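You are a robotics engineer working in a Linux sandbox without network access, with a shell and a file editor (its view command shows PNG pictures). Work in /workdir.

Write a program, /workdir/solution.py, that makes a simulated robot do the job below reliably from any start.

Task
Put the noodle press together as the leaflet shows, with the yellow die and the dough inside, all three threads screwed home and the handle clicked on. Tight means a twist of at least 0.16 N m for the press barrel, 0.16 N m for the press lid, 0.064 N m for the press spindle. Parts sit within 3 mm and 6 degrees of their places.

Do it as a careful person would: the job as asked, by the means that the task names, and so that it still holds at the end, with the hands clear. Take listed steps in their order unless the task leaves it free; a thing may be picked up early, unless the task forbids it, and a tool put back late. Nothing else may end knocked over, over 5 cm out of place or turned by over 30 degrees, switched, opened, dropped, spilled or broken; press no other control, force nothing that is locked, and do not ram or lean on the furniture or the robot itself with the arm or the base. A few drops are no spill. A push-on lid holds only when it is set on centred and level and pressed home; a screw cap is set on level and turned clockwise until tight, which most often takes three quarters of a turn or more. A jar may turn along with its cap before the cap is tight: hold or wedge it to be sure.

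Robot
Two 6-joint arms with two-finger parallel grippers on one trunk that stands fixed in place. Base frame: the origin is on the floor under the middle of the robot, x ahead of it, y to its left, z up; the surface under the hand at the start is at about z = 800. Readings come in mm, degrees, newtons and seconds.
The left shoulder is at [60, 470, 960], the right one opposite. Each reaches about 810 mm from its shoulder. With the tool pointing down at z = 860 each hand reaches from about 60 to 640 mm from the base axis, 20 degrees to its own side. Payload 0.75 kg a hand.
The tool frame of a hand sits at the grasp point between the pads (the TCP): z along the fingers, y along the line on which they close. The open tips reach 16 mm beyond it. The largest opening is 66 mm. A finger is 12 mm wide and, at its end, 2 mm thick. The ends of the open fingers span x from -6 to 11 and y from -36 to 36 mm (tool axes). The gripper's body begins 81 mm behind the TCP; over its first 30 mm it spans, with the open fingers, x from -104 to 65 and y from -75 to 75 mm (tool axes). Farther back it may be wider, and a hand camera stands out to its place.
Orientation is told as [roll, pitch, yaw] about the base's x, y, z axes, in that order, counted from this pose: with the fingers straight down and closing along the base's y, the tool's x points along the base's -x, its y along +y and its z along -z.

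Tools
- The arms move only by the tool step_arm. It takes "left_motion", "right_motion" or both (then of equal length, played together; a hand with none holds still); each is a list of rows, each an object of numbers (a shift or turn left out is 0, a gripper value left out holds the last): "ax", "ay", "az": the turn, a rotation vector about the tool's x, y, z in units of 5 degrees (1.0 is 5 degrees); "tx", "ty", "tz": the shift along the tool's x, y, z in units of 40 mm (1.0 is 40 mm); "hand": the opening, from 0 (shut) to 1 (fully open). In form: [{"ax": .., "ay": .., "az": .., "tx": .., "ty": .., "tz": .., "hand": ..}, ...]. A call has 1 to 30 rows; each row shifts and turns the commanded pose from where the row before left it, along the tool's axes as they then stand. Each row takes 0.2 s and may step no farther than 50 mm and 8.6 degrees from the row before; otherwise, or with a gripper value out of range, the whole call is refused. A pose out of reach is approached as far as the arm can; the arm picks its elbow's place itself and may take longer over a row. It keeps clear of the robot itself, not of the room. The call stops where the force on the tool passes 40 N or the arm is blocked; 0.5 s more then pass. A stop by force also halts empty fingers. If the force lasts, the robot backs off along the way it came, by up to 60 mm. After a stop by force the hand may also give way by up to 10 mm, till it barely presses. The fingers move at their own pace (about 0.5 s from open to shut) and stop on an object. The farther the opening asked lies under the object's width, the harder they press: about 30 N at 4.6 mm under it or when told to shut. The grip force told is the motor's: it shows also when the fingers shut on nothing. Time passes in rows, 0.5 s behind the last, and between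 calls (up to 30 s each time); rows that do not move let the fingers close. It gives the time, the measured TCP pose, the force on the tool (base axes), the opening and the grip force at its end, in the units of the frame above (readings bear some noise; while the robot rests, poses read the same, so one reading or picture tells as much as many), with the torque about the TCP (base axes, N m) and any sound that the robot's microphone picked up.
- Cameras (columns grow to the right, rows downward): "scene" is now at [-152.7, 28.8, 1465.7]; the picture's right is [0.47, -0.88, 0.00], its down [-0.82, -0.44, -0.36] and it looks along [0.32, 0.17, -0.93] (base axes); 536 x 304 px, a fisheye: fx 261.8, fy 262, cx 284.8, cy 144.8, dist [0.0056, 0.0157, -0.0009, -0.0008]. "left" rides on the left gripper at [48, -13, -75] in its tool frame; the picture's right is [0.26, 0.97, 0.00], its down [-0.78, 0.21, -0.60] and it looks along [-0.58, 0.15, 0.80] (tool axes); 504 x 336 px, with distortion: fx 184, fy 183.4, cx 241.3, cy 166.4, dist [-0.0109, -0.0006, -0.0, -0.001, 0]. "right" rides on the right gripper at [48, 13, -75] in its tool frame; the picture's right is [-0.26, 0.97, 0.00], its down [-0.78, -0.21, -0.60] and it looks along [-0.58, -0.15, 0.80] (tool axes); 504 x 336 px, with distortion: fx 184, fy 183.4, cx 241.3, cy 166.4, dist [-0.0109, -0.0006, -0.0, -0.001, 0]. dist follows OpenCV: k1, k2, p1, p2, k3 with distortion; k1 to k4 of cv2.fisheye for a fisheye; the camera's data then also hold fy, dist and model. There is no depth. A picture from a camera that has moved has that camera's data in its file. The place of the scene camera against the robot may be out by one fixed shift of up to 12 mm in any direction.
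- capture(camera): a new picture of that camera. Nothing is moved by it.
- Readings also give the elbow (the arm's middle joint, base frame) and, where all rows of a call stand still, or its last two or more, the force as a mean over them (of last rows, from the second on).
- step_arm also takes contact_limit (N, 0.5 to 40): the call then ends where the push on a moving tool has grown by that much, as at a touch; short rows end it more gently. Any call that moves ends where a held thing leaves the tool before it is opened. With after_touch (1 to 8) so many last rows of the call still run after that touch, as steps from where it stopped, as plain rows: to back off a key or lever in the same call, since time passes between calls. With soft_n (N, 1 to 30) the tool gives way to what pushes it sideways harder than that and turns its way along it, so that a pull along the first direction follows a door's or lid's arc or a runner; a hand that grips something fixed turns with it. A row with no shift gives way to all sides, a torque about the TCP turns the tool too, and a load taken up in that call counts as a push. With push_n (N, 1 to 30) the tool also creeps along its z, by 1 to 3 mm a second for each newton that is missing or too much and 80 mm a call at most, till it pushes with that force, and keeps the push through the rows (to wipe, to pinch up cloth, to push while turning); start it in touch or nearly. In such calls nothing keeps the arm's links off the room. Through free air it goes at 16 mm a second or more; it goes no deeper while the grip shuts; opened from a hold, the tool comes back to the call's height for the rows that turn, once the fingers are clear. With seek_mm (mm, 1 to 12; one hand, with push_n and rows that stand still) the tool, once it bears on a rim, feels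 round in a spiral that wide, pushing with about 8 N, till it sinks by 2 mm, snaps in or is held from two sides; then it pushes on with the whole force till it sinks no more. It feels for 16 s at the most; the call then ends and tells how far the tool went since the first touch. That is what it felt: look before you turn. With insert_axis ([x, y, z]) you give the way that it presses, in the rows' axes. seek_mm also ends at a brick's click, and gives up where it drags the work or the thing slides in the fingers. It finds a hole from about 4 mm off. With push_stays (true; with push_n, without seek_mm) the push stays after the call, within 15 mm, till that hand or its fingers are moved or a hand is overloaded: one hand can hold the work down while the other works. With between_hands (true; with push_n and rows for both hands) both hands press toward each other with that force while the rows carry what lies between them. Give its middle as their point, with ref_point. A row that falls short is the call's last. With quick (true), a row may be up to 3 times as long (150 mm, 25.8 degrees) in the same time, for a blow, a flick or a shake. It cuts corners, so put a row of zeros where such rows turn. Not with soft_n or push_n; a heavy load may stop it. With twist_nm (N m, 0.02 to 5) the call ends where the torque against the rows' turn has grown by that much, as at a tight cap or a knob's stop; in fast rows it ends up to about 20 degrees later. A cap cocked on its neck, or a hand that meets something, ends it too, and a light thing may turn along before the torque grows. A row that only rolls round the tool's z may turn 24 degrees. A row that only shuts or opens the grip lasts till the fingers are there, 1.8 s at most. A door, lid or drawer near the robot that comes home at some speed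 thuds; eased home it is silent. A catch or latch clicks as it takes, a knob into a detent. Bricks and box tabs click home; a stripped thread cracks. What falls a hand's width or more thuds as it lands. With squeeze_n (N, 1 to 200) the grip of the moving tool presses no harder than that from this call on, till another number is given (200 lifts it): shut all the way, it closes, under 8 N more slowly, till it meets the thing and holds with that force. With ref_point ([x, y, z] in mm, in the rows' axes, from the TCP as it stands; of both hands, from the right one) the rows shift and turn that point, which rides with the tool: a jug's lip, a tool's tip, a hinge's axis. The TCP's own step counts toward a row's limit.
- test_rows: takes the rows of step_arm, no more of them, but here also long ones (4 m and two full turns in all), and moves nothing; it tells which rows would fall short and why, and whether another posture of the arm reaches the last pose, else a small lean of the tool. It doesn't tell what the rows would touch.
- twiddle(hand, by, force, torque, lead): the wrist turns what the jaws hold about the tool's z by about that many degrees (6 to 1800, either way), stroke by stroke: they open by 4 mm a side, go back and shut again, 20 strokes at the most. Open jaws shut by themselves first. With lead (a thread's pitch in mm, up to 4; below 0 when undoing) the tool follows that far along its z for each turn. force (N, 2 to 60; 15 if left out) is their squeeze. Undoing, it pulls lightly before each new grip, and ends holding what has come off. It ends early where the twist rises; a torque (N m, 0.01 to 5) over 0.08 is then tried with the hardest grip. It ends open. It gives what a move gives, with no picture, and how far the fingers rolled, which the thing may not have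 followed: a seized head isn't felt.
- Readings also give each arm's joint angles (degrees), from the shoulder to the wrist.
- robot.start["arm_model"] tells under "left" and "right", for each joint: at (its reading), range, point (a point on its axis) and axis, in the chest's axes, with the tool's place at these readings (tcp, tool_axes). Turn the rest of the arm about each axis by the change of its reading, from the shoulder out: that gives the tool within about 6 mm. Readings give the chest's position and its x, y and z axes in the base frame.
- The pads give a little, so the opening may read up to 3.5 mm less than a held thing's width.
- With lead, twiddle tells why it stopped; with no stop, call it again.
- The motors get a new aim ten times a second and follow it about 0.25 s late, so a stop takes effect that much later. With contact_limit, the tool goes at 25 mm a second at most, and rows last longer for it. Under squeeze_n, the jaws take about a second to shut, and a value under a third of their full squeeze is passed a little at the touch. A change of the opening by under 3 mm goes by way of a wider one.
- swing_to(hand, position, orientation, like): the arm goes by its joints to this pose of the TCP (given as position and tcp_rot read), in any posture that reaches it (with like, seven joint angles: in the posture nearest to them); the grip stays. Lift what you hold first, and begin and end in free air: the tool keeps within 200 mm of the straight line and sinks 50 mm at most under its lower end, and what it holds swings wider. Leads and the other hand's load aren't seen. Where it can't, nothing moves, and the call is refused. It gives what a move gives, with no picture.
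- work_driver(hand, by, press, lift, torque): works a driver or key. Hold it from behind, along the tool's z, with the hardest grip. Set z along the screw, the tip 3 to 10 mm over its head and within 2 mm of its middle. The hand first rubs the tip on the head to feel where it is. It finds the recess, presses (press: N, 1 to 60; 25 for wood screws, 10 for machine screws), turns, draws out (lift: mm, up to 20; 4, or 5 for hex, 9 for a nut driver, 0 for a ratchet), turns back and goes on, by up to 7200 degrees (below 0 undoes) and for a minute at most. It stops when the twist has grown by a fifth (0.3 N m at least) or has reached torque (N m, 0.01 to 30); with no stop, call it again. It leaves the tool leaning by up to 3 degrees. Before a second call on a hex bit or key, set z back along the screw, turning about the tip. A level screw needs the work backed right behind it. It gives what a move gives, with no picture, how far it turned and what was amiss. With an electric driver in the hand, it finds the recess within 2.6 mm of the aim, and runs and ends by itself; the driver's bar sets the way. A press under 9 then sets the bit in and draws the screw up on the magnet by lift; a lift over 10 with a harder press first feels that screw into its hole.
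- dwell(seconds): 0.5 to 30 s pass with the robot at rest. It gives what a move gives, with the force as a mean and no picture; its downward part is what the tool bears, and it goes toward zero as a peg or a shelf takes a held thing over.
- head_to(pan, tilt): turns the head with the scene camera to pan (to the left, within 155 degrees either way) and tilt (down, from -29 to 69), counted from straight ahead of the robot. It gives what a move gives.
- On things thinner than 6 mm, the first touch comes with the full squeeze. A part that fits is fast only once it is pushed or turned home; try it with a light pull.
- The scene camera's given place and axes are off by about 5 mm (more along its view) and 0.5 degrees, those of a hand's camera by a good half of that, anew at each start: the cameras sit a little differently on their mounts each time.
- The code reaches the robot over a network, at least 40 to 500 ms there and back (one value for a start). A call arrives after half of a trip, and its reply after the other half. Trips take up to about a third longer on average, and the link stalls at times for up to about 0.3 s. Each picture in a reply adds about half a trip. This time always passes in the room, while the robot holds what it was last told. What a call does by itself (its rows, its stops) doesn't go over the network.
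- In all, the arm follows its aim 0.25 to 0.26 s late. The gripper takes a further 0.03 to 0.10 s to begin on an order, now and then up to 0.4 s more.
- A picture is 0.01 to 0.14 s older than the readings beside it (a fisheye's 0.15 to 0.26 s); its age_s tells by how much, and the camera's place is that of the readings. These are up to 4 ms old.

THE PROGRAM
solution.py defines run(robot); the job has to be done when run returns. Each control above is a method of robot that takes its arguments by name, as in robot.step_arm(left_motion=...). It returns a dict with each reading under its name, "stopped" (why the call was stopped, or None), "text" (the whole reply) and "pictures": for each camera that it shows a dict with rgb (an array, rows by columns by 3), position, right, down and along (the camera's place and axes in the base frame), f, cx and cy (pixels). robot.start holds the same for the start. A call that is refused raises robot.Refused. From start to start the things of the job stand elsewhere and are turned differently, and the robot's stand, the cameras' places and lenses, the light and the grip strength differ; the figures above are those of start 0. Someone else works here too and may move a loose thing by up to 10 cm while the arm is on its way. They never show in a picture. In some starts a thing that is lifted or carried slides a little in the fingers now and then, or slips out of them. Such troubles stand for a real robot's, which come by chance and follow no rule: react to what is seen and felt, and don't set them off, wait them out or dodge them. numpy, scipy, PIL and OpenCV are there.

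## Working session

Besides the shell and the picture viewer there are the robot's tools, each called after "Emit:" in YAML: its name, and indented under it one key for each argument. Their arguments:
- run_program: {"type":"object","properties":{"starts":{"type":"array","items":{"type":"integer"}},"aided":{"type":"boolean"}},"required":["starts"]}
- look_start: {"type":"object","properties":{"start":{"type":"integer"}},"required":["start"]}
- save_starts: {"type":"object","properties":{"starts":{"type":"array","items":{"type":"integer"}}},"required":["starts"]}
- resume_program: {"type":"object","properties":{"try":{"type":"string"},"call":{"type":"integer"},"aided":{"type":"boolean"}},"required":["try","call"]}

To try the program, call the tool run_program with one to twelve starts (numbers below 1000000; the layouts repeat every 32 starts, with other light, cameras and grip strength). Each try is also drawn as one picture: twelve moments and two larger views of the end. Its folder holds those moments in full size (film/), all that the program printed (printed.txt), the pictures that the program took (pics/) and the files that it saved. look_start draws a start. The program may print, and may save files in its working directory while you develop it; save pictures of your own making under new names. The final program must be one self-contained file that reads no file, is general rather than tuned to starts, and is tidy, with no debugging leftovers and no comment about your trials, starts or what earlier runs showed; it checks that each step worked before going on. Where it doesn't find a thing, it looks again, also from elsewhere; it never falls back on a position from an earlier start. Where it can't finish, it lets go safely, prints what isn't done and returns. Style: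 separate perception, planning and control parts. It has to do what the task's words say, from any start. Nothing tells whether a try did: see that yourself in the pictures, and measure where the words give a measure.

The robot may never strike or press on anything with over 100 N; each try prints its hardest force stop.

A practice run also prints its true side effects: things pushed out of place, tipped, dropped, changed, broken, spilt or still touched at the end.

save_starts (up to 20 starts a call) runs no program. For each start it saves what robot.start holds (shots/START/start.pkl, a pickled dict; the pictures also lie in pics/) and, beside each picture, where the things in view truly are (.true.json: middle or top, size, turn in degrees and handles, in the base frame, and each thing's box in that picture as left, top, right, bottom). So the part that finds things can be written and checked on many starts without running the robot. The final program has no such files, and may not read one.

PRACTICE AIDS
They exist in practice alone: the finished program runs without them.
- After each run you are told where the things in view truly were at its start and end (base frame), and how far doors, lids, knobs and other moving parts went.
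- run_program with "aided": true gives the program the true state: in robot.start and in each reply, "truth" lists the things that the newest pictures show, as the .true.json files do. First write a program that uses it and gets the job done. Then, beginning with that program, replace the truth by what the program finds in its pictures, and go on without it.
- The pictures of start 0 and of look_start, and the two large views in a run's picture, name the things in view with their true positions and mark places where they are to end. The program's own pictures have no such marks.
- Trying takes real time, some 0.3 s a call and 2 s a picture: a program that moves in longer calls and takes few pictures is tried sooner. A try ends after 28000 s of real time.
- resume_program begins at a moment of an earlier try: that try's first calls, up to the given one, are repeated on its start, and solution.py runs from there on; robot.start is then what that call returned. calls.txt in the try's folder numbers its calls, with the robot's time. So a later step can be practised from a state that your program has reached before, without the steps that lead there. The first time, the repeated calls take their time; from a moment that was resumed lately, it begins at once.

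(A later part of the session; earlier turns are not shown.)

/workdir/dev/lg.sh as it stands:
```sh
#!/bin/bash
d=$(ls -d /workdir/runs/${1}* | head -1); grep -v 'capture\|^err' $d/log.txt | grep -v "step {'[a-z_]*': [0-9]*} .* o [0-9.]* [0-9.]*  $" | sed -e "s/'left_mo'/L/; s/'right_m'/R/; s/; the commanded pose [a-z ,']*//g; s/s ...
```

```bash
cd /workdir; dev/lg.sh 019 420 | sed -n '/=====/,$p' | grep -v '^stand'
```

```text
=====
FIT piston [327.58 576.15 816.14] axis [-0.01 0.28 0.96] tilt 16.3 score 0.53 1
piston [330 569 817] yaw -12 tilt 17 [798 837]
at [ 0.32 -0.42 0.55 0.09 0.02 -0.74] 
piston [329 569 818] yaw -12 tilt 17 [798 837]
FIT piston [ 326.68 577.25 1016.65] axis [-0.01 0.27 0.96] tilt 15.8 score 0.44 0.74
piston [329 569 1016] yaw -12 tilt 17 [996 1036]
held [-1.72 -0.74 29.87] [ 0.01 -0.01 -1. ] was [-1.04 0.21 30.01] [ 0.01 -0.01 -1. ]
FIT piston [ 344.85 193.11 1008.99] axis [ 0.05 -0.03 1. ] tilt 3.4 score 0.53 0.72
piston [345 192 1009] yaw -148 tilt 2 [996 1022]
rel [ 2.93 2.86 55.01] [ 0.05 -0.03 1. ]
FIT piston [ 342.24 190.2 1001.58] axis [-0. -0.01 1. ] tilt 0.6 score 0.55 0.71
piston [342 189 1001] yaw -148 tilt 2 [988 1014]
rel [ 0.45 0.17 47.58] [-0.01 -0.01 1. ]
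FIT piston [341.52 188.72 988.89] axis [-0.01 0.01 1. ] tilt 0.8 score 0.56 0.72
piston [341 188 989] yaw -148 tilt 2 [976 1002]
rel [-0.39 -1.27 34.89] [-0.01 0.01 1. ]
 #183 315.9 step {L: 10 contact: 4} [336.2 186.8 975.1] [-3.4 -3.1 -39] F [1 0.3 -1.3] T [-0.11 -0.12 -0.01] o 20.3 25.1 STOP10: touch
rel [-0.14 0.23 0.44] [0.01 0. 1. ]
piston [342 189 954] yaw -148 tilt 1 [942 967]
piston [342 189 954] yaw -148 tilt 0 [942 966]
FIT lid [500.55 101.82 813.92] axis [-0.04 0. 1. ] tilt 2.1 score 0.59 0.97
lid [501 100 816] yaw 18 tilt 0 [800 831]
at [ 0.28 0.4 -1.24 0.01 -0.22 -0.1 ] 
lid [501 98 816] yaw 20 tilt 0 [800 831]
FIT lid [502.69 99.96 870.5 ] axis [ 0.03 -0.01 1. ] tilt 1.9 score 0.7 0.76
lid [501 97 871] yaw 22 tilt 0 [855 887]
held [-2.7 -0.99 38.57] [-0.03 0.02 -1. ] was [-1.02 0.52 37.14] [ 0.03 -0.01 -1. ]
FIT lid [ 341.52 189.27 1019.87] axis [ 0.04 -0. 1. ] tilt 2.4 score 0.65 0.76
lid [341 188 1022] yaw 17 tilt 1 [1006 1038]
rel [-1.07 -1.14 44.38] [ 0.04 -0.01 1. ]
FIT lid [ 340.98 189.55 1007.73] axis [0.01 0. 1. ] tilt 0.8 score 0.65 0.77
lid [340 189 1010] yaw 17 tilt 1 [993 1026]
rel [-1.2 -0.72 32.23] [0.01 0. 1. ]
FIT lid [342.32 191.04 995.64] axis [-0.01 -0. 1. ] tilt 0.6 score 0.63 0.76
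lid [342 190 998] yaw 17 tilt 2 [981 1015]
rel [ 0.6 0.74 20.14] [-0.01 -0. 1. ]
 #215 355.9 step {L: 5 contact: 4} [335 185.5 1006.1] [-2.9 -2.9 -39.6] F [0 -1.3 -3.1] T [-0.11 -0.15 0.04] o 23.5 25.5 STOP5: touch
rel [-0.96 -1.28 7.43] [-0. 0. 1.]
lid [341 188 985] yaw 18 tilt 2 [969 1002]
 #218 373.6 step {L: 2 push_n: 4 seek_mm: 4} [336.9 187.2 1005.3] [-3.4 -2.4 -40.2] F [-7.3 3.1 6.5] T [-0.19 0.04 -0.11] o 23.5 25.5 {the left tool went since the first touch: [1.6 1.6 -0.4]}
rel [0.49 0.31 6.54] [0.01 0. 1. ]
lid [342 190 985] yaw 19 tilt 2 [968 1002]
lid [343 189 983] yaw 19 tilt 0 [967 998]
FIT lid [342.71 190.03 979.65] axis [0. 0.01 1. ] tilt 0.4 score 0.6 0.98
lid [343 189 983] yaw 19 tilt 0 [967 998]
at [ 0.22 -0.79 -2.42 0.28 -0.13 -0.03] 
 #229 460.3 twid {hand: left by: 1440 force: 25 torque: 0.2 lead: 3} [340.1 184.4 997.2] [3.7 0.2 155.9] F [1.1 0.2 0.7] T [-0.03 -0.08 0.02] o 65.5 0.1 {fingers rolled: 880 strokes: 5}
lid [343 189 976] yaw -54 tilt 0 [961 992]
barrel [343 189 920] yaw 96 tilt 0 [870 970]
 #231 494.2 twid {hand: left by: 1440 force: 25 torque: 0.2 lead: 3} [338.1 185.3 994.5] [-2.4 -2.9 -81.3] F [-1 0.1 0.1] T [0.01 -0.01 0.01] o 37.4 0 the twist at the wrist rose to the torque asked for {fingers rolled: 273 strokes: 4}
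lid [343 189 974] yaw 23 tilt 0 [958 989]
barrel [343 189 920] yaw 94 tilt 0 [870 970]
FIT spindle [237.41 73.4 848.54] axis [-0. -0. 1.] tilt 0.2 score 0.66 1
spindle [239 74 846] yaw -150 tilt 0 [800 892]
at [ 0.12 -0.46 0.64 -0.07 -0.2 -0.03] 
spindle [238 73 846] yaw -150 tilt 1 [800 892]
 #251 516.7 step {L: 9} [232.8 65.7 1039.6] [-4.1 -0.6 -44.9] F [1 -1.4 1.1] T [-0.01 0 -0.02] o 0 18.8 STOP8: the held thing left the tool
FIT spindle [ 236.67 65.99 1003.37] axis [-0.01 0.05 1. ] tilt 2.8 score 0.41 0.41
spindle [190 49 811] yaw -7 tilt 84 [790 831]
held [-3.76 -4.93 80.15] [ 0.04 0.02 -1. ] was [ 0.37 0.16 78.82] [-0. -0. -1.]
FIT spindle [ 341.11 191.37 1066.08] axis [-0.05 -0. 1. ] tilt 2.9 score 0.21 0.44
spindle [190 49 811] yaw -7 tilt 84 [790 831]
rel [ 2.09 0.44 31.14] [-0.05 0.01 1. ]
FIT spindle [ 339.06 191.36 1051.16] axis [ 0.01 -0.03 1. ] tilt 1.6 score 0.33 0.47
spindle [190 49 811] yaw -7 tilt 84 [790 831]
rel [-2.11 1.69 16.18] [ 0.01 -0.03 1. ]
FIT spindle [ 340.62 190.09 1042.15] axis [-0. -0.03 1. ] tilt 2 score 0.36 0.5
spindle [190 49 811] yaw -7 tilt 84 [790 831]
rel [-0.26 0.6 7.18] [-0.01 -0.03 1. ]
 #261 527.9 step {L: 9 contact: 4} [341.2 187.7 1045.9] [-8.5 -1.9 -39.7] F [4.1 -3 1.3] T [0.05 0.03 -0.03] o 0 19.3 
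rel [ -0.17 -0.45 -25.67] [-0. 0. 1.]
spindle [190 49 811] yaw -7 tilt 84 [790 831]
 #265 530.7 dwel {seconds: 1} [340.9 187.9 1045.9] [-8.5 -1.9 -39.7] F [3.5 -1.9 0.3] T [-0.03 0.02 0.03] o 31.9 0 
spindle [190 49 811] yaw -7 tilt 84 [790 831]
 #267 533.1 twid {hand: left by: 1440 force: 25 torque: 0.08 lead: 3} [340.8 188 1046] [-8.5 -1.9 -39.7] F [1.5 -1.9 0.5] T [-0.05 0.01 0.01] o 0 20.3 the jaws are shut and hold nothing {fingers rolled: 0 strokes: 0}
spindle [190 49 811] yaw -7 tilt 84 [790 831]
barrel [343 189 920] yaw 94 tilt 0 [870 970]
FIT handle [ 278.11 -183.31 827.52] axis [-0. 0. 1.] tilt 0.3 score 0.69 1
handle [273 -184 826] yaw 52 tilt 0 [810 842]
at [-1.51 1.03 -0.45 -0.18 -0.01 0.14] 
handle [272 -183 826] yaw 52 tilt 0 [810 842]
FIT handle [ 277.92 -183.49 885.33] axis [-0.01 0. 1. ] tilt 0.5 score 0.64 0.92
handle [273 -184 885] yaw 52 tilt 0 [868 901]
held [ 0.53 -0.52 29.12] [ 0.01 0.01 -1. ] was [ 1.73 -0.33 30.34] [-0. 0.01 -1. ]
at [-4.4 -1.23 -3.51 -0.07 -0.51 -0.07] 
FIT handle [311.9 -6.28 827. ] axis [ 0.01 -0.03 1. ] tilt 1.8 score 0.42 1
handle [308 -5 831] yaw 14 tilt 36 [792 870]
at [ 0.07 -0.56 0.84 0.16 -0.09 0.02] 
handle [308 -8 830] yaw 19 tilt 23 [793 867]
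FIT handle [309.55 -7.03 829.85] axis [-0.05 -0.15 0.99] tilt 9.1 score 0.43 0.79
handle [308 -8 830] yaw 19 tilt 23 [793 867]
held [ 0.98 2.5 31.33] [ 0.05 -0.15 -0.99] was [-0.34 0.98 30.38] [-0.01 -0.03 -1. ]
 #313 594.4 step {L: 10} [340 130.7 969.5] [-11.7 -2.9 6.4] F [-0.9 0 -1.4] T [0 -0.08 -0.06] o 22.3 25.3 STOP10: the force on the tool passed its limit at 46 N (the readings are from after the stop)
FIT handle [343.13 133.28 950.57] axis [-0.04 0.12 0.99] tilt 7.1 score 0.37 0.82
handle [340 132 954] yaw 15 tilt 18 [921 986]
rel [ -2.36 -57.4 106.52] [-0.07 0.12 0.99]
 #315 596.6 step {L: 9} [339.7 127.7 965.5] [-13.9 -4.5 5.9] F [0 0.3 -1.3] T [-0.01 -0.07 -0.11] o 22.3 25 STOP6: the force on the tool passed its limit at 44 N (the readings are from after the stop)
FIT handle [342. 129.26 947.04] axis [-0.05 0.12 0.99] tilt 7.6 score 0.39 0.8
handle [340 128 949] yaw 14 tilt 17 [917 981]
rel [ -2.12 -61.37 102.41] [-0.09 0.16 0.98]
 #317 598.7 step {L: 10} [339.9 123.6 959.4] [-15.4 -5.9 5.2] F [1.1 -1.8 0] T [0.09 -0.09 -0.07] o 22.3 25.4 STOP6: the force on the tool passed its limit at 45 N (the readings are from after the stop)
FIT handle [342.36 124.84 941.69] axis [-0.14 0.12 0.98] tilt 11 score 0.35 0.79
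handle [340 123 943] yaw 12 tilt 16 [911 975]
rel [ -2.29 -66.28 96.95] [-0.11 0.19 0.98]
 #320 600.7 step {L: 30 contact: 4} [339.8 123.4 959.5] [-15.4 -5.8 5.2] F [-0.6 -0.7 -0.3] T [0.02 -0.1 -0.05] o 22.6 25.4 STOP2: touch
rel [ -2.23 -66.59 96.91] [-0.11 0.19 0.98]
handle [340 123 943] yaw 12 tilt 16 [911 975]
 #323 608 step {L: 5 push_n: 4 seek_mm: 4} [341.8 118.1 934.2] [-12 -4.7 5.1] F [-1.7 1.1 2.1] T [0.11 0 0.03] o 22.6 25.5 STOP5: it sank and bears again or is held from two sides{the left tool went since the first touch: [0.4 -2 -20]}
rel [ -1.09 -70.4 71.9 ] [-0.09 0.13 0.99]
handle [342 119 918] yaw 13 tilt 17 [887 950]
 #325 609.7 step {L: 5 push_n: 8} [343.3 114.9 933.5] [-12.7 -5.1 5.1] F [-3.3 3.1 10.3] T [0.5 0.08 0.12] o 22.6 25 
rel [ 0.06 -74.24 71.2 ] [-0.1 0.14 0.98]
handle [343 115 917] yaw 13 tilt 16 [886 949]
 #327 611.3 step {L: 5 push_n: 15} [344.4 112.7 933.2] [-13.2 -5.4 5.2] F [-4.3 4.4 16.7] T [0.69 0.05 0.14] o 22.6 25.4 
rel [ 0.94 -76.9 70.91] [-0.11 0.15 0.98]
handle [344 113 917] yaw 13 tilt 16 [886 949]
 #329 613 step {L: 5 push_n: 25} [345.5 112 933.3] [-13.5 -5.7 5.5] F [-9 10.7 27] T [1.2 0.04 0.28] o 22.6 25.2 
rel [ 2.07 -77.94 71.04] [-0.11 0.16 0.98]
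handle [345 112 917] yaw 13 tilt 16 [886 949]
handle [347 127 816] yaw 135 tilt 180 [800 832]
spindle [190 49 810] yaw -6 tilt 84 [791 830]
lid [343 189 974] yaw 23 tilt 0 [958 989]
```

```bash
cd /workdir; ls; ls src dev runs; wc -l src/*.py dev/*.py
```

```text
dev
pics
runs
shots
solution.py
src
start0
dev:
__pycache__
cal0.py
ck
crop.py
dl.py
fing.pkl
fing.py
fing2.py
fit0.py
geo0.py
geo1.pkl
geo1.py
lg.sh
lib.py
m.png
m0.png
m1.png
mont.py
show.py
t1.py
t2.py
t3.py
tab.py
tab.txt

runs:
002_start1
004_start0
005_start22
005_start9
006_start3
006_start9
007_start9
008_start9
009_start9
010_start13
011_start13
012_start13
013_start13
014_start13
015_start13
016_start13
017_start13
018_start13
019_start13

src:
a_geometry.py
b_models.py
c_vision.py
f_control.py
  250 src/a_geometry.py
  102 src/b_models.py
  293 src/c_vision.py
  129 src/f_control.py
   32 dev/cal0.py
   16 dev/crop.py
   87 dev/dl.py
   29 dev/fing.py
   38 dev/fing2.py
   75 dev/fit0.py
   31 dev/geo0.py
   49 dev/geo1.py
  177 dev/lib.py
   18 dev/mont.py
   18 dev/show.py
   15 dev/t1.py
   11 dev/t2.py
   13 dev/t3.py
   14 dev/tab.py
 1397 total
```

```bash
cd /workdir; cat src/a_geometry.py src/b_models.py
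```

```text
"""Puts the noodle press together: die, barrel, dough, piston, lid, spindle, handle.

The file has five parts: geometry, models of the things, perception, planning and control,
followed by the job itself. Lengths are in mm, angles in degrees, poses are 4 x 4 matrices.
"""
from copy import copy
from dataclasses import dataclass, field
from functools import cached_property

import cv2
import numpy as np
from scipy.optimize import least_squares
from scipy.spatial import ConvexHull
from scipy.spatial.transform import Rotation

# ======================================================================================
# Geometry
# ======================================================================================

X, Y, Z = np.eye(3)


def unit(v):
    v = np.asarray(v, float)
    return v / np.maximum(np.linalg.norm(v, axis=-1, keepdims=True), 1e-12)


def norm(v):
    return float(np.linalg.norm(v))


def rot(vector):
    """Rotation matrix of a rotation vector."""
    return cv2.Rodrigues(np.radians(np.asarray(vector, float)))[0]


def rotvec(matrix):
    return Rotation.from_matrix(matrix[:3, :3]).as_rotvec(degrees=True)


def pose(position=(0, 0, 0), rotation=None):
    out = np.eye(4)
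    out[:3, 3] = position
    if rotation is not None:
        out[:3, :3] = rotation[:3, :3]
    return out


def shift(x=0.0, y=0.0, z=0.0):
    return pose((x, y, z))


def turn(axis, angle):
    return pose(rotation=rot(np.asarray(axis, float) * angle))


def inv(t):
    return pose(-t[:3, :3].T @ t[:3, 3], t[:3, :3].T)


def apply(t, points):
    return np.asarray(points, float) @ t[:3, :3].T + t[:3, 3]


def nudge(t, step):
    """The pose moved by a shift and a rotation vector, both in its own axes."""
    return t @ pose(step[:3], rot(step[3:]))


def offset(a, b):
    """The step that nudges pose a into pose b."""
    d = inv(a) @ b
    return np.concatenate([d[:3, 3], rotvec(d)])


def angle_between(a, b):
    return float(np.degrees(np.arctan2(norm(np.cross(a, b)), np.dot(a, b))))


def swing(a, b):
    """The shortest rotation that takes direction a to direction b."""
    axis = np.cross(a, b)
    if norm(axis) < 1e-9:
        axis = np.cross(a, X if abs(a[0]) < 0.9 else Y)
    return rot(unit(axis) * angle_between(a, b))


def heading(v):
    return float(np.degrees(np.arctan2(v[1], v[0])))


def wrap(angle, period=360.0):
    return (angle + period / 2) % period - period / 2


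def tilt(t):
    return angle_between(t[:3, 2], Z)


class Solid:
    """A convex prism along its own z: a cylinder (with a bore, if any) or a polygon's extrusion."""

    def __init__(self, colour, z0, z1, radius=0.0, bore=0.0, polygon=None, frame=None, ribs=False):
        self.colour, self.z0, self.z1, self.radius, self.bore = colour, z0, z1, radius, bore
        self.frame = np.eye(4) if frame is None else frame
        self.to_own = inv(self.frame)
        self.ribs = ribs
        self.polygon = None if polygon is None else np.array(polygon, float)
        if polygon is not None:
            self.sides = np.roll(self.polygon, -1, 0) - self.polygon
            self.normals = unit(self.sides[:, ::-1] * [1, -1])
            self.levels = (self.normals * self.polygon).sum(1)

    def _loop(self, spacing, radius):
        """Points round the cross-section, and the outward normals there."""
        if self.polygon is None:
            count = max(10, int(2 * np.pi * radius / spacing))
            angles = np.arange(count) * 2 * np.pi / count
            normals = np.c_[np.cos(angles), np.sin(angles)]
            return normals * radius, normals
        lengths = np.linalg.norm(self.sides, axis=1)
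        ends = np.cumsum(lengths)
        along = np.arange(spacing / 2, ends[-1], spacing)
        side = np.searchsorted(ends, along)
        share = 1 - (ends[side] - along) / lengths[side]
        return self.polygon[side] + self.sides[side] * share[:, None], self.normals[side]

    def edges(self, eye, spacing):
        """Edge samples as seen from the eye: points, tangents and directions that lead off the solid."""
        eye = apply(self.to_own, eye)
        found = []
        for radius, side in ((self.radius, 1), (self.bore, -1))[:2 if self.bore else 1]:
            xy, normals = self._loop(spacing, radius)
            flat = np.zeros(len(xy))
            for z, up in ((self.z0, -1), (self.z1, 1)):
                found.append((np.c_[xy, flat + z], np.c_[-normals[:, 1], normals[:, 0], flat],
                              np.c_[side * normals, flat + (up if side > 0 else 0)]))
        if self.polygon is not None:
            corners = self.polygon if self.ribs else []
            outward = unit(self.normals + np.roll(self.normals, 1, 0))
        elif norm(eye[:2]) > self.radius:
            spread = np.arccos(self.radius / norm(eye[:2]))
            angles = np.arctan2(eye[1], eye[0]) + np.array([spread, -spread])
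            outward = np.c_[np.cos(angles), np.sin(angles)]
            corners = outward * self.radius
        else:
            corners = outward = []
        count = max(1, int((self.z1 - self.z0) / spacing))
        heights = self.z0 + (np.arange(count) + 0.5) * (self.z1 - self.z0) / count
        for corner, out in zip(corners, outward):
            found.append((np.c_[np.tile(corner, (count, 1)), heights], np.tile(Z, (count, 1)),
                          np.tile([*out, 0.0], (count, 1))))
        points, tangents, outward = (np.vstack(column) for column in zip(*found))
        return apply(self.frame, points), tangents @ self.frame[:3, :3].T, outward @ self.frame[:3, :3].T

    def entry(self, eye, points, margin=0.0):
        """Where the rays from the eye through the points enter (1 is at the point; inf is a miss)."""
        eye = apply(self.to_own, eye)
        rays = apply(self.to_own, points) - eye
        normals, levels = np.array([Z, -Z]), np.array([self.z1, -self.z0])
        if self.polygon is not None:
            normals = np.vstack([normals, np.c_[self.normals, np.zeros(len(self.normals))]])
            levels = np.concatenate([levels, self.levels])
        slope = rays @ normals.T
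        slope[np.abs(slope) < 1e-9] = 1e-9
        cross = (levels + margin - normals @ eye) / slope
        near = np.maximum(np.where(slope < 0, cross, 0).max(1), 0)
        far = np.where(slope > 0, cross, np.inf).min(1)
        if self.polygon is None:
            a = np.maximum((rays[:, :2] ** 2).sum(1), 1e-9)
            middle = -(rays[:, :2] @ eye[:2]) / a
            square = middle ** 2 - (eye[:2] @ eye[:2] - (self.radius + margin) ** 2) / a
            half = np.sqrt(np.maximum(square, 0))
            near = np.maximum(near, middle - half)
            far = np.where(square > 0, np.minimum(far, middle + half), -1)
        return np.where(near < far, near, np.inf)

    def distance(self, points):
        """Signed distance of the points from the solid (exact enough near it)."""
        own = apply(self.to_own, points)
        if self.polygon is None:
            across = np.hypot(own[:, 0], own[:, 1]) - self.radius
        else:
            across = (own[:, :2] @ self.normals.T - self.levels).max(1)
        along = np.maximum(own[:, 2] - self.z1, self.z0 - own[:, 2])
        return np.where((across > 0) & (along > 0), np.hypot(across, along), np.maximum(across, along))

    def skin(self, spacing):
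        """Points on the side faces and the ends."""
        xy, _ = self._loop(spacing, self.radius)
        middle = xy.mean(0)
        heights = np.linspace(self.z0, self.z1, max(2, int((self.z1 - self.z0) / spacing) + 1))
        layers = [np.c_[xy, np.full(len(xy), z)] for z in heights]
        layers += [np.c_[(xy[::2] + middle) / 2, np.full(len(xy[::2]), z)] for z in (self.z0, self.z1)]
        return apply(self.frame, np.vstack(layers))

    def moved(self, t):
        return Solid(self.colour, self.z0, self.z1, self.radius, self.bore, self.polygon, t @ self.frame, self.ribs)


class Hull:
    """The convex hull of some points."""

    def __init__(self, corners):
        self.corners = np.array(corners, float)
        hull = ConvexHull(self.corners)
        self.faces = hull.simplices
        self.planes = np.unique(hull.equations.round(5), axis=0)

    def entry(self, eye, points, margin=0.0):
        slope = (points - eye) @ self.planes[:, :3].T
        slope[np.abs(slope) < 1e-9] = 1e-9
        cross = (margin - self.planes @ np.r_[eye, 1]) / slope
        near = np.where(slope < 0, cross, 0).max(1).clip(0)
        return np.where(near < np.where(slope > 0, cross, np.inf).min(1), near, np.inf)

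    def distance(self, points):
        return (points @ self.planes[:, :3].T + self.planes[:, 3]).max(1)

    def skin(self, spacing):
        points = [self.corners]
        for face in self.corners[self.faces]:
            count = int(np.ceil(np.linalg.norm(face - np.roll(face, 1, 0), axis=1).max() / spacing))
            shares = [(i, j, count - i - j) for i in range(count + 1) for j in range(count + 1 - i)]
            points.append(np.array(shares) / count @ face)
        points = np.vstack(points)
        return points[np.sort(np.unique(np.round(points / spacing), axis=0, return_index=True)[1])]

    def moved(self, t):
        other = copy(self)
        other.corners, other.planes = apply(t, self.corners), self.planes @ inv(t)
        return other


def box(x0, x1, y0, y1, z0, z1):
    return Hull([(x, y, z) for x in (x0, x1) for y in (y0, y1) for z in (z0, z1)])


def placed(solids, t):
    return [solid.moved(t) for solid in solids]


def rectangle(x0, x1, y0, y1):
    return [(x0, y0), (x1, y0), (x1, y1), (x0, y1)]


def rounded_rectangle(half_x, half_y, corner):
    return [((half_x - corner) * sx + corner * np.cos(a), (half_y - corner) * sy + corner * np.sin(a))
            for k, (sx, sy) in enumerate([(1, 1), (-1, 1), (-1, -1), (1, -1)])
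            for a in np.radians(90 * k + np.array([0, 30, 60, 90]))]


# ======================================================================================
# Models of the things and of the robot
# ======================================================================================

COUNTER = 800.0
BOARD = 810.0
SIDEWAYS = pose(rotation=np.array([Y, Z, X]).T)
LEG = [(-72, 0), (72, 0), (72, 8), (30, 62), (-30, 62), (-72, 8)]

# Each shape stands on z = 0 and has its axis along z, the way it goes into the press.
SHAPES = {
    "stand": [Solid("red", 62, 70, polygon=rounded_rectangle(85, 40, 12)),
              Solid("red", 69.6, 83.6, polygon=LEG, frame=SIDEWAYS, ribs=True),
              Solid("red", -83.6, -69.6, polygon=LEG, frame=SIDEWAYS, ribs=True),
              Solid("steel", 70, 82, 21.7, bore=16.1)],
    "die": [Solid("yellow", 0, 6, 15), Solid("yellow", 6, 15.5, 22)],
    "barrel": [Solid("steel", 0, 100, 26, bore=23)],
    "dough": [Solid("beige", 0, 50, 20.5)],
    "piston": [Solid("black", 0, 12, 22), Solid("black", 12, 24, 11)],
    "lid": [Solid("red", 0, 17, 30), Solid("red", 17, 31, 13, bore=6)],
    "spindle": [Solid("steel", 0, 60, 5.7), Solid("steel", 60, 78, 13), Solid("steel", 78, 92, 4.7)],
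    "handle": [Solid("black", 0, 32, 12), Solid("brown", -56.5, 56.5, 7.5, frame=shift(z=22) @ SIDEWAYS)],
}

DOWN = pose(rotation=np.diag([-1.0, 1.0, -1.0]))
MAX_OPENING = 66.0

# One finger in the tool's frame, with y counted from its inner face, and the rest of the gripper.
FINGER = [Hull([(8, 0.3, 17.5), (-2, 0.1, 17), (8, 2.3, 16), (-2, 2.3, 16), (17, 24, -30), (18, 4, -30),
                (-26, 6.5, -50), (-22, 22, -50), (17, 30, -50), (18, 6, -50)]),
          Hull([(17, 4, -30), (17, 24, -30), (25, 5, -39), (25, 25, -39), (29, 6, -47), (29, 26, -47),
                (29, 6, -56), (29, 26, -56), (24, 8, -80), (24, 30, -80), (-25, 6.5, -50), (-22, 26, -50),
                (-18, 10, -80), (-18, 30, -80)])]
PALM = [box(-32, 30, -75, 75, -115, -78), box(-108, -32, -24, 24, -148, -90), box(30, 68, -28, 28, -115, -70),
        box(-30, 45, -35, 35, -215, -115)]
# The three edges of a finger that its camera sees against the room.
FINGER_EDGES = [((6.0, 0.4, 17.5), (0.1, 0.2, 17.0), 6), ((-3.4, 0.5, 12.8), (-18.7, 4.7, -30.0), 24),
                ((8.6, 1.9, 14.9), (12.4, 12.5, -6.1), 16)]
MIRROR = np.diag([1.0, -1.0, 1.0, 1.0])


def fingers(opening):
    one = placed(FINGER, shift(y=max(opening, 0) / 2))
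    return one + placed(one, MIRROR)


class Arm:
    """Kinematics of one arm as its motors tell them."""

    def __init__(self, side, start):
        model = start["arm_model"][side]
        points = np.array(model["point"]) + start["chest position"]
        self.shoulder, elbow, wrist = points[1], points[3], points[5]
        self.upper, self.fore = norm(elbow - self.shoulder), norm(wrist - elbow)
        self.hand = norm(np.array(model["tcp"]) + start["chest position"] - wrist)
        self.mirror = np.sign(model["axis"][0][2])
        forward = rot(Z * self.mirror * model["at"][0])[:, 0]
        upper = elbow - self.shoulder
        self.crank = np.degrees(np.arctan2(upper @ forward, upper[2])) - model["at"][1]
        self.low, self.high = np.delete(np.array(model["range"]), 2, axis=0).T

    def links(self, q):
        """The elbow, the wrist and the tool's pose."""
        base = rot(Z * self.mirror * q[0])
        elbow = self.shoulder + base @ rot(Y * (q[1] + self.crank))[:, 2] * self.upper
        fore = base @ rot(Y * (q[1] + q[2]))
        wrist = elbow + fore[:, 2] * self.fore
        tool = fore @ rot(Z * self.mirror * q[3]) @ rot(Y * q[4]) @ rot(Z * self.mirror * q[5])
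        return elbow, wrist, pose(wrist + tool[:, 2] * self.hand, tool)

    def forward(self, q):
        return self.links(q)[2]

    def inverse(self, tool):
        """Joint angles with the elbow up and the forearm least rolled; None beyond the arm's length."""
        wrist = tool[:3, 3] - tool[:3, 2] * self.hand - self.shoulder
        span = norm(wrist)
        if not 120 < span < self.upper + self.fore - 0.5:
            return None
        base = heading(wrist)
        raised = np.degrees(np.arccos((self.upper ** 2 + span ** 2 - self.fore ** 2) / (2 * self.upper * span)))
        bent = np.degrees(np.arccos((span ** 2 - self.upper ** 2 - self.fore ** 2) / (2 * self.upper * self.fore)))
        shoulder, elbow = angle_between(wrist, Z) - raised - self.crank, bent + self.crank
        rest = (rot(Z * base) @ rot(Y * (shoulder + elbow))).T @ tool[:3, :3]
        roll, pitch, spin = heading(rest[:, 2]), angle_between(rest[:, 2], Z), heading([-rest[2, 0], rest[2, 1]])
        if abs(roll) > 90 and pitch < 60:
            roll, pitch, spin = wrap(roll + 180), -pitch, wrap(spin + 180)
        return np.array([self.mirror * base, shoulder, elbow, self.mirror * roll, pitch, self.mirror * spin])

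    def room(self, q):
        """How far the joints are from their ends and the elbow from being stretched."""
        return min((q - self.low).min(), (self.high - q).min(), q[2] - self.crank - 12)

    def loads(self, q):
        """Rough torques of the arm's weight on the shoulder and the elbow (N m)."""
        elbow, wrist, tool = self.links(q)
        ahead = rot(Z * self.mirror * q[0])[:, 0]
        masses = np.array([0.8, 0.8, 0.9]) * 9.81e-3
        levers = np.array([(self.shoulder + elbow) / 2, (elbow + wrist) / 2, wrist + 80 * tool[:3, 2]]) @ ahead
        return np.array([masses @ (levers - self.shoulder @ ahead), masses[1:] @ (levers[1:] - elbow @ ahead)])
```

```bash
cd /workdir; cat src/c_vision.py
```

```text
# ======================================================================================
# Perception: pictures and fitting models to them
# ======================================================================================

def ramp(values, low, high):
    return np.clip((values - low) / (high - low), 0, 1)


def blur(image, sigma):
    return cv2.GaussianBlur(image, (0, 0), sigma)


def sample(image, uv):
    """Bilinear values of an image at an array of pixel positions."""
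    grid = np.ascontiguousarray(uv, np.float32).reshape(uv.shape[0], -1, 2)
    values = cv2.remap(image, grid, None, cv2.INTER_LINEAR, borderMode=cv2.BORDER_REPLICATE)
    return values.reshape(uv.shape[:-1] + image.shape[2:])


def told_pose(picture):
    """The camera's pose as the robot tells it."""
    u, _, v = np.linalg.svd(np.array([picture["right"], picture["down"], picture["along"]]).T)
    return pose(picture["position"], u @ v)


class View:
    """A picture, the best estimate of its camera's pose, and the things that stand in front of the scene."""

    def __init__(self, picture, camera, screens=()):
        self.rgb = picture["rgb"]
        self.size = np.array(self.rgb.shape[1::-1])
        self.focal = np.array([picture["f"], picture.get("fy", picture["f"])])
        self.centre = np.array([picture["cx"], picture["cy"]])
        self.dist = np.array(picture["dist"], float)
        self.fisheye = picture["model"] == "fisheye"
        self.camera = camera
        self.screens = list(screens)

    @property
    def eye(self):
        return self.camera[:3, 3]

    def project(self, points):
        """Pixel positions of points in the base frame."""
        own = (np.asarray(points, float) - self.eye) @ self.camera[:3, :3]
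        k = self.dist
        if self.fisheye:
            across = np.maximum(np.hypot(own[..., 0], own[..., 1]), 1e-9)
            angle = np.arctan2(across, own[..., 2])
            bent = angle * np.polyval([k[3], k[2], k[1], k[0], 1], angle ** 2)
            return own[..., :2] * (bent / across)[..., None] * self.focal + self.centre
        x, y = np.moveaxis(np.clip(own[..., :2] / np.maximum(own[..., 2:], 1.0), -3, 3), -1, 0)
        square = x * x + y * y
        gain = 1 + square * (k[0] + square * (k[1] + square * k[4]))
        return np.stack([x * gain + 2 * k[2] * x * y + k[3] * (square + 2 * x * x),
                         y * gain + k[2] * (square + 2 * y * y) + 2 * k[3] * x * y], -1) * self.focal + self.centre

    def rays(self, uv):
        """Directions in the base frame along which the pixels look."""
        flat = (np.asarray(uv, float) - self.centre) / self.focal
        radius = np.maximum(np.linalg.norm(flat, axis=-1, keepdims=True), 1e-9)
        straight = radius
        for _ in range(4):
            straight = radius / (1 + self.dist[0] * straight ** 2 + self.dist[1] * straight ** 4)
        angle = straight if self.fisheye else np.arctan(straight)
        return np.concatenate([flat / radius * np.sin(angle), np.cos(angle)], -1) @ self.camera[:3, :3].T

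    def on_level(self, uv, height):
        rays = self.rays(uv)
        return self.eye + rays * (height - self.eye[2]) / np.minimum(rays[..., 2:], -1e-3)

    def shows(self, points, screens=()):
        """Which of the points are in the picture and not hidden."""
        uv = self.project(points)
        seen = ((points - self.eye) @ self.camera[:3, 2] > 15) & ((uv > 3) & (uv < self.size - 4)).all(1)
        for solid in self.screens + list(screens):
            seen &= solid.entry(self.eye, points, 0.8) > 1
        return seen

    @cached_property
    def lab(self):
        return blur(cv2.cvtColor(self.rgb.astype(np.float32) / 255, cv2.COLOR_RGB2Lab), 0.7)


@dataclass
class Outline:
    """Visible edge samples of a shape in a view."""
    points: np.ndarray      # in the shape's own frame
    uv: np.ndarray
    normals: np.ndarray     # in the picture, leading off the solid
    inside: np.ndarray      # index of the solid seen on the inner side
    outside: np.ndarray     # and on the outer side; -1 is the background
    share: float            # how much of the outline is in sight

    def __len__(self):
        return len(self.uv)


def outline(view, solids, where, screens=(), pixels=3.0):
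    eye = apply(inv(where), view.eye)
    spacing = pixels * max(norm(eye - solids[0].frame[:3, 3] - Z * solids[0].z1), 70) / view.focal[0]
    points, tangents, outward = (np.vstack(c) for c in zip(*(solid.edges(eye, spacing) for solid in solids)))
    facing = np.min([solid.entry(eye, points, -0.15) for solid in solids], 0) > 0.999
    seen = facing & view.shows(apply(where, points), screens)
    points, tangents, outward = points[seen], tangents[seen], outward[seen]
    across = unit(np.cross(tangents, points - eye))
    across *= np.where((across * outward).sum(1) < 0, -1, 1)[:, None]
    across *= 0.7 * np.linalg.norm(points - eye, axis=1)[:, None] / view.focal[0]
    uv = view.project(apply(where, points))
    normals = unit((view.project(apply(where, points + 0.1 * tangents)) - uv)[:, ::-1] * [1, -1])
    normals *= np.where(((view.project(apply(where, points + across)) - uv) * normals).sum(1) < 0, -1, 1)[:, None]
    entries = np.array([solid.entry(eye, np.vstack([points - across, points + across])) for solid in solids])
    hit = np.where(np.isfinite(entries.min(0)), entries.argmin(0), -1)
    return Outline(points, uv, normals, hit[:len(points)], hit[len(points):], seen.sum() / max(facing.sum(), 1))


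def find_edges(view, uv, normals, sigma):
    """For each sample, the distance along its normal to the likeliest edge, and the faith in that edge."""
    steps = np.arange(-1, 1.001, 1 / np.ceil(max(7, 5 * sigma + 2))) * np.ceil(max(7, 5 * sigma + 2)) / 2
    profiles = sample(view.lab, uv[:, None] + normals[:, None] * steps[:, None])
    slope = np.linalg.norm(profiles[:, 2:] - profiles[:, :-2], axis=2)
    before, here, after = slope[:, :-2], slope[:, 1:-1], slope[:, 2:]
    peak = (here >= before) & (here > after)
    place = steps[2:-2] + peak * 0.25 * (before - after) / np.minimum(before - 2 * here + after, -1e-6)
    weight = peak * here ** 2.5 / (here ** 2 + 2.5 ** 2) * np.exp(-0.5 * (place / sigma) ** 2)
    total = weight.sum(1)
    return (weight * place).sum(1) / (total + 1e-9), total / (total + 0.5)


@dataclass
class Fit:
    pose: np.ndarray
    score: float = 0.0
    share: float = 0.0
    information: np.ndarray = field(default_factory=lambda: np.zeros((6, 6)))


def refine(views, solids, guess, spread=(30, 30, 30, 8, 8, 8), sigmas=(4, 3, 2, 1.5, 1, 1, 0.8), screens=()):
    """Moves a shape till its edges lie on those in the views; spread tells how far the guess may be off."""
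    prior = np.diag(1 / np.square(np.array(spread, float)))
    fit = Fit(guess)
    for sigma in sigmas:
        lines = [(view, outline(view, solids, fit.pose, screens)) for view in views]
        lines = [(view, line) for view, line in lines if len(line) >= 8]
        if not lines:
            return Fit(guess)
        for _ in range(2):
            information, pull, faiths = np.zeros((6, 6)), np.zeros(6), []
            for view, line in lines:
                line.uv = view.project(apply(fit.pose, line.points))
                error, faith = find_edges(view, line.uv, line.normals, sigma)
                moves = [np.tile(axis, (len(line), 1)) for axis in (X, Y, Z)]
                moves += [np.cross(np.radians(axis), line.points) for axis in (X, Y, Z)]
                moved = view.project(apply(fit.pose, line.points + 0.01 * np.array(moves)))
                jacobian = ((moved - line.uv) * line.normals).sum(2).T / 0.01
                weight = faith * np.where(line.inside == line.outside, 0.4, 1) / (1.5 * sigma) ** 2
                information += jacobian.T @ (jacobian * weight[:, None])
                pull += jacobian.T @ (weight * error)
                faiths.append(faith[line.inside != line.outside])
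            step = np.linalg.solve(information + prior, pull + prior @ offset(fit.pose, guess))
            faiths = np.concatenate(faiths)
            fit = Fit(nudge(fit.pose, step), faiths.sum() / (len(faiths) + 3), max(line.share for _, line in lines),
                      information)
    return fit


def fit_mount(shots, nominal):
    """How the camera sits on its mount, from (picture, opening) pairs: the step and its information."""
    prior = np.diag(1 / np.square(Calibration.ARM_SPREAD[8:]))
    views = [(View(picture, nominal), opening) for picture, opening in shots]
    points = np.vstack([np.linspace(a, b, count) for a, b, count in FINGER_EDGES])
    tangents = np.vstack([np.tile(unit(np.subtract(b, a)), (count, 1)) for a, b, count in FINGER_EDGES])
    step = np.zeros(6)
    for sigma in (6, 6, 5, 4, 4, 3, 3, 2, 2, 1.5, 1, 1, 0.8):
        information, pull = np.zeros((6, 6)), np.zeros(6)
        for view, opening in views:
            for side in ([1, 1, 1], [1, -1, 1]):
                edge = (points + Y * opening / 2) * side
                moved = []
                for change in np.vstack([0.01 * np.eye(6), np.zeros(6)]):
                    view.camera = nudge(nominal, step + change)
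                    moved.append(view.project(edge))
                uv = moved.pop()
                normals = unit((view.project(edge + 0.1 * tangents * side) - uv)[:, ::-1] * [1, -1])
                error, faith = find_edges(view, uv, normals, sigma)
                jacobian = ((np.array(moved) - uv) * normals).sum(2).T / 0.01
                weight = (faith / (1.5 * sigma)) ** 2
                information += jacobian.T @ (jacobian * weight[:, None])
                pull += jacobian.T @ (weight * error)
        step = step + np.linalg.solve(information + prior, pull - prior @ step)
    return step, information


def search_stand(view, solids, guess, reach):
    """Slides the stand's outline over the picture's red patches, up to reach pixels from the guess."""
    red = blur(ramp(view.lab[..., 1], 12, 22), 1.5)
    steps = np.arange(-reach, reach + 1, 2)
    slides = np.stack(np.meshgrid(steps, steps), -1).reshape(-1, 2)
    middle = apply(guess, 70 * Z)
    colours = np.array([solid.colour == "red" for solid in solids] + [False], float)
    best = (-1.0, guess)
    for twist in (0, -4, 4):
        for nearer in (0, -0.06, 0.06):
            trial = pose((view.eye - middle) * nearer) @ guess @ turn(Z, twist)
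            line = outline(view, solids, trial, pixels=6)
            sign = colours[line.inside] - colours[line.outside]
            if np.count_nonzero(sign) < 10:
                continue
            uv, normals = line.uv[sign != 0, None] + slides, line.normals[sign != 0, None]
            votes = ((sample(red, uv - 2 * normals) - sample(red, uv + 2 * normals)) * sign[sign != 0, None]).mean(0)
            if votes.max() > best[0]:
                towards = view.rays(view.project(middle) + slides[votes.argmax()])
                about_eye = pose(view.eye, swing(middle - view.eye, towards)) @ pose(-view.eye)
                best = (votes.max(), about_eye @ trial)
    return best[1]


class Calibration:
    """Learns where the hands and their cameras truly are, and where the stand is, from views of the stand.

    It is an iterated Kalman filter. Per arm it holds six joint offsets, the give of the shoulder and
    the elbow, and the camera's seat on its mount; for the stand it holds x, y and the turn.
    """
    ARM_MEAN = [0] * 6 + [0.1, 0.33] + [0] * 6
    ARM_SPREAD = [1.5, 1.5, 1.5, 3, 3, 3, 0.08, 0.2, 1.8, 1.8, 4, 0.3, 0.3, 0.3]
    SLOTS = {"left": slice(0, 14), "right": slice(14, 28)}
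    NOISE = np.diag(np.square([0.4, 0.4, 0.4, 0.25, 0.25, 0.2]))
    SOCKET = shift(z=80)

    def __init__(self, arms, mounts):
        self.arms, self.mounts = arms, mounts
        self.state = np.array(self.ARM_MEAN * 2 + [0] * 3, float)
        self.covariance = np.diag(np.square(self.ARM_SPREAD * 2 + [1] * 3))

    def errors(self, side, q, state=None):
        own = (self.state if state is None else state)[self.SLOTS[side]]
        return own[:6] + np.concatenate([[0], own[6:8] * self.arms[side].loads(q), [0, 0, 0]])

    def tool(self, side, q, state=None):
        return self.arms[side].forward(q + self.errors(side, q, state))

    def mount(self, side, state=None):
        return nudge(self.mounts[side], (self.state if state is None else state)[self.SLOTS[side]][8:])

    def camera(self, side, q, state=None):
        return self.tool(side, q, state) @ self.mount(side, state)

    def joints(self, side, tool):
        """The readings at which the tool is truly at that pose, or None."""
        true = self.arms[side].inverse(tool)
        return None if true is None else true - self.errors(side, true - self.errors(side, true))

    def stand(self, state=None):
        x, y, yaw = (self.state if state is None else state)[28:]
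        return pose((x, y, COUNTER), rot(Z * yaw))

    def set_mount(self, side, step, information):
        slots = np.arange(len(self.state))[self.SLOTS[side]][8:]
        self.state[slots] = step
        self.covariance[slots, :] = self.covariance[:, slots] = 0
        self.covariance[np.ix_(slots, slots)] = (np.linalg.inv(information + np.diag(1 / np.square(self.ARM_SPREAD[8:])))
                                                 + np.diag(np.square([0.3, 0.3, 0.5, 0, 0, 0])))

    def set_stand(self, where, spread, turned):
        self.state[28:] = [where[0, 3], where[1, 3], heading(where[:3, 0])]
        self.covariance[28:, :] = self.covariance[:, 28:] = 0
        self.loosen_stand(spread, turned)

    def loosen_stand(self, spread, turned):
        self.covariance[28:, 28:] += np.diag(np.square([spread, spread, turned]))

    def observe(self, side, q, seen, information):
        """Takes in the stand's pose as seen from a hand's camera; False if it does not agree with the rest."""
        def miss(state):
            return offset(seen @ self.SOCKET, inv(self.camera(side, q, state)) @ self.stand(state) @ self.SOCKET)

        lever = np.eye(6)
        lever[0, 4], lever[1, 3] = np.radians(self.SOCKET[2, 3]), -np.radians(self.SOCKET[2, 3])
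        noise = self.NOISE + lever @ np.linalg.inv(information + 1e-4 * np.eye(6)) @ lever.T
        state = self.state
        for _ in range(3):
            residual = miss(state)
            jacobian = np.array([miss(state + 0.01 * step) - residual for step in np.eye(len(state))]).T / 0.01
            innovation = -residual + jacobian @ (state - self.state)
            expected = np.linalg.inv(jacobian @ self.covariance @ jacobian.T + noise)
            gain = self.covariance @ jacobian.T @ expected
            state = self.state + gain @ innovation
        if innovation @ expected @ innovation > 40:
            return False
        self.state, self.covariance = state, self.covariance - gain @ jacobian @ self.covariance
        return True
```

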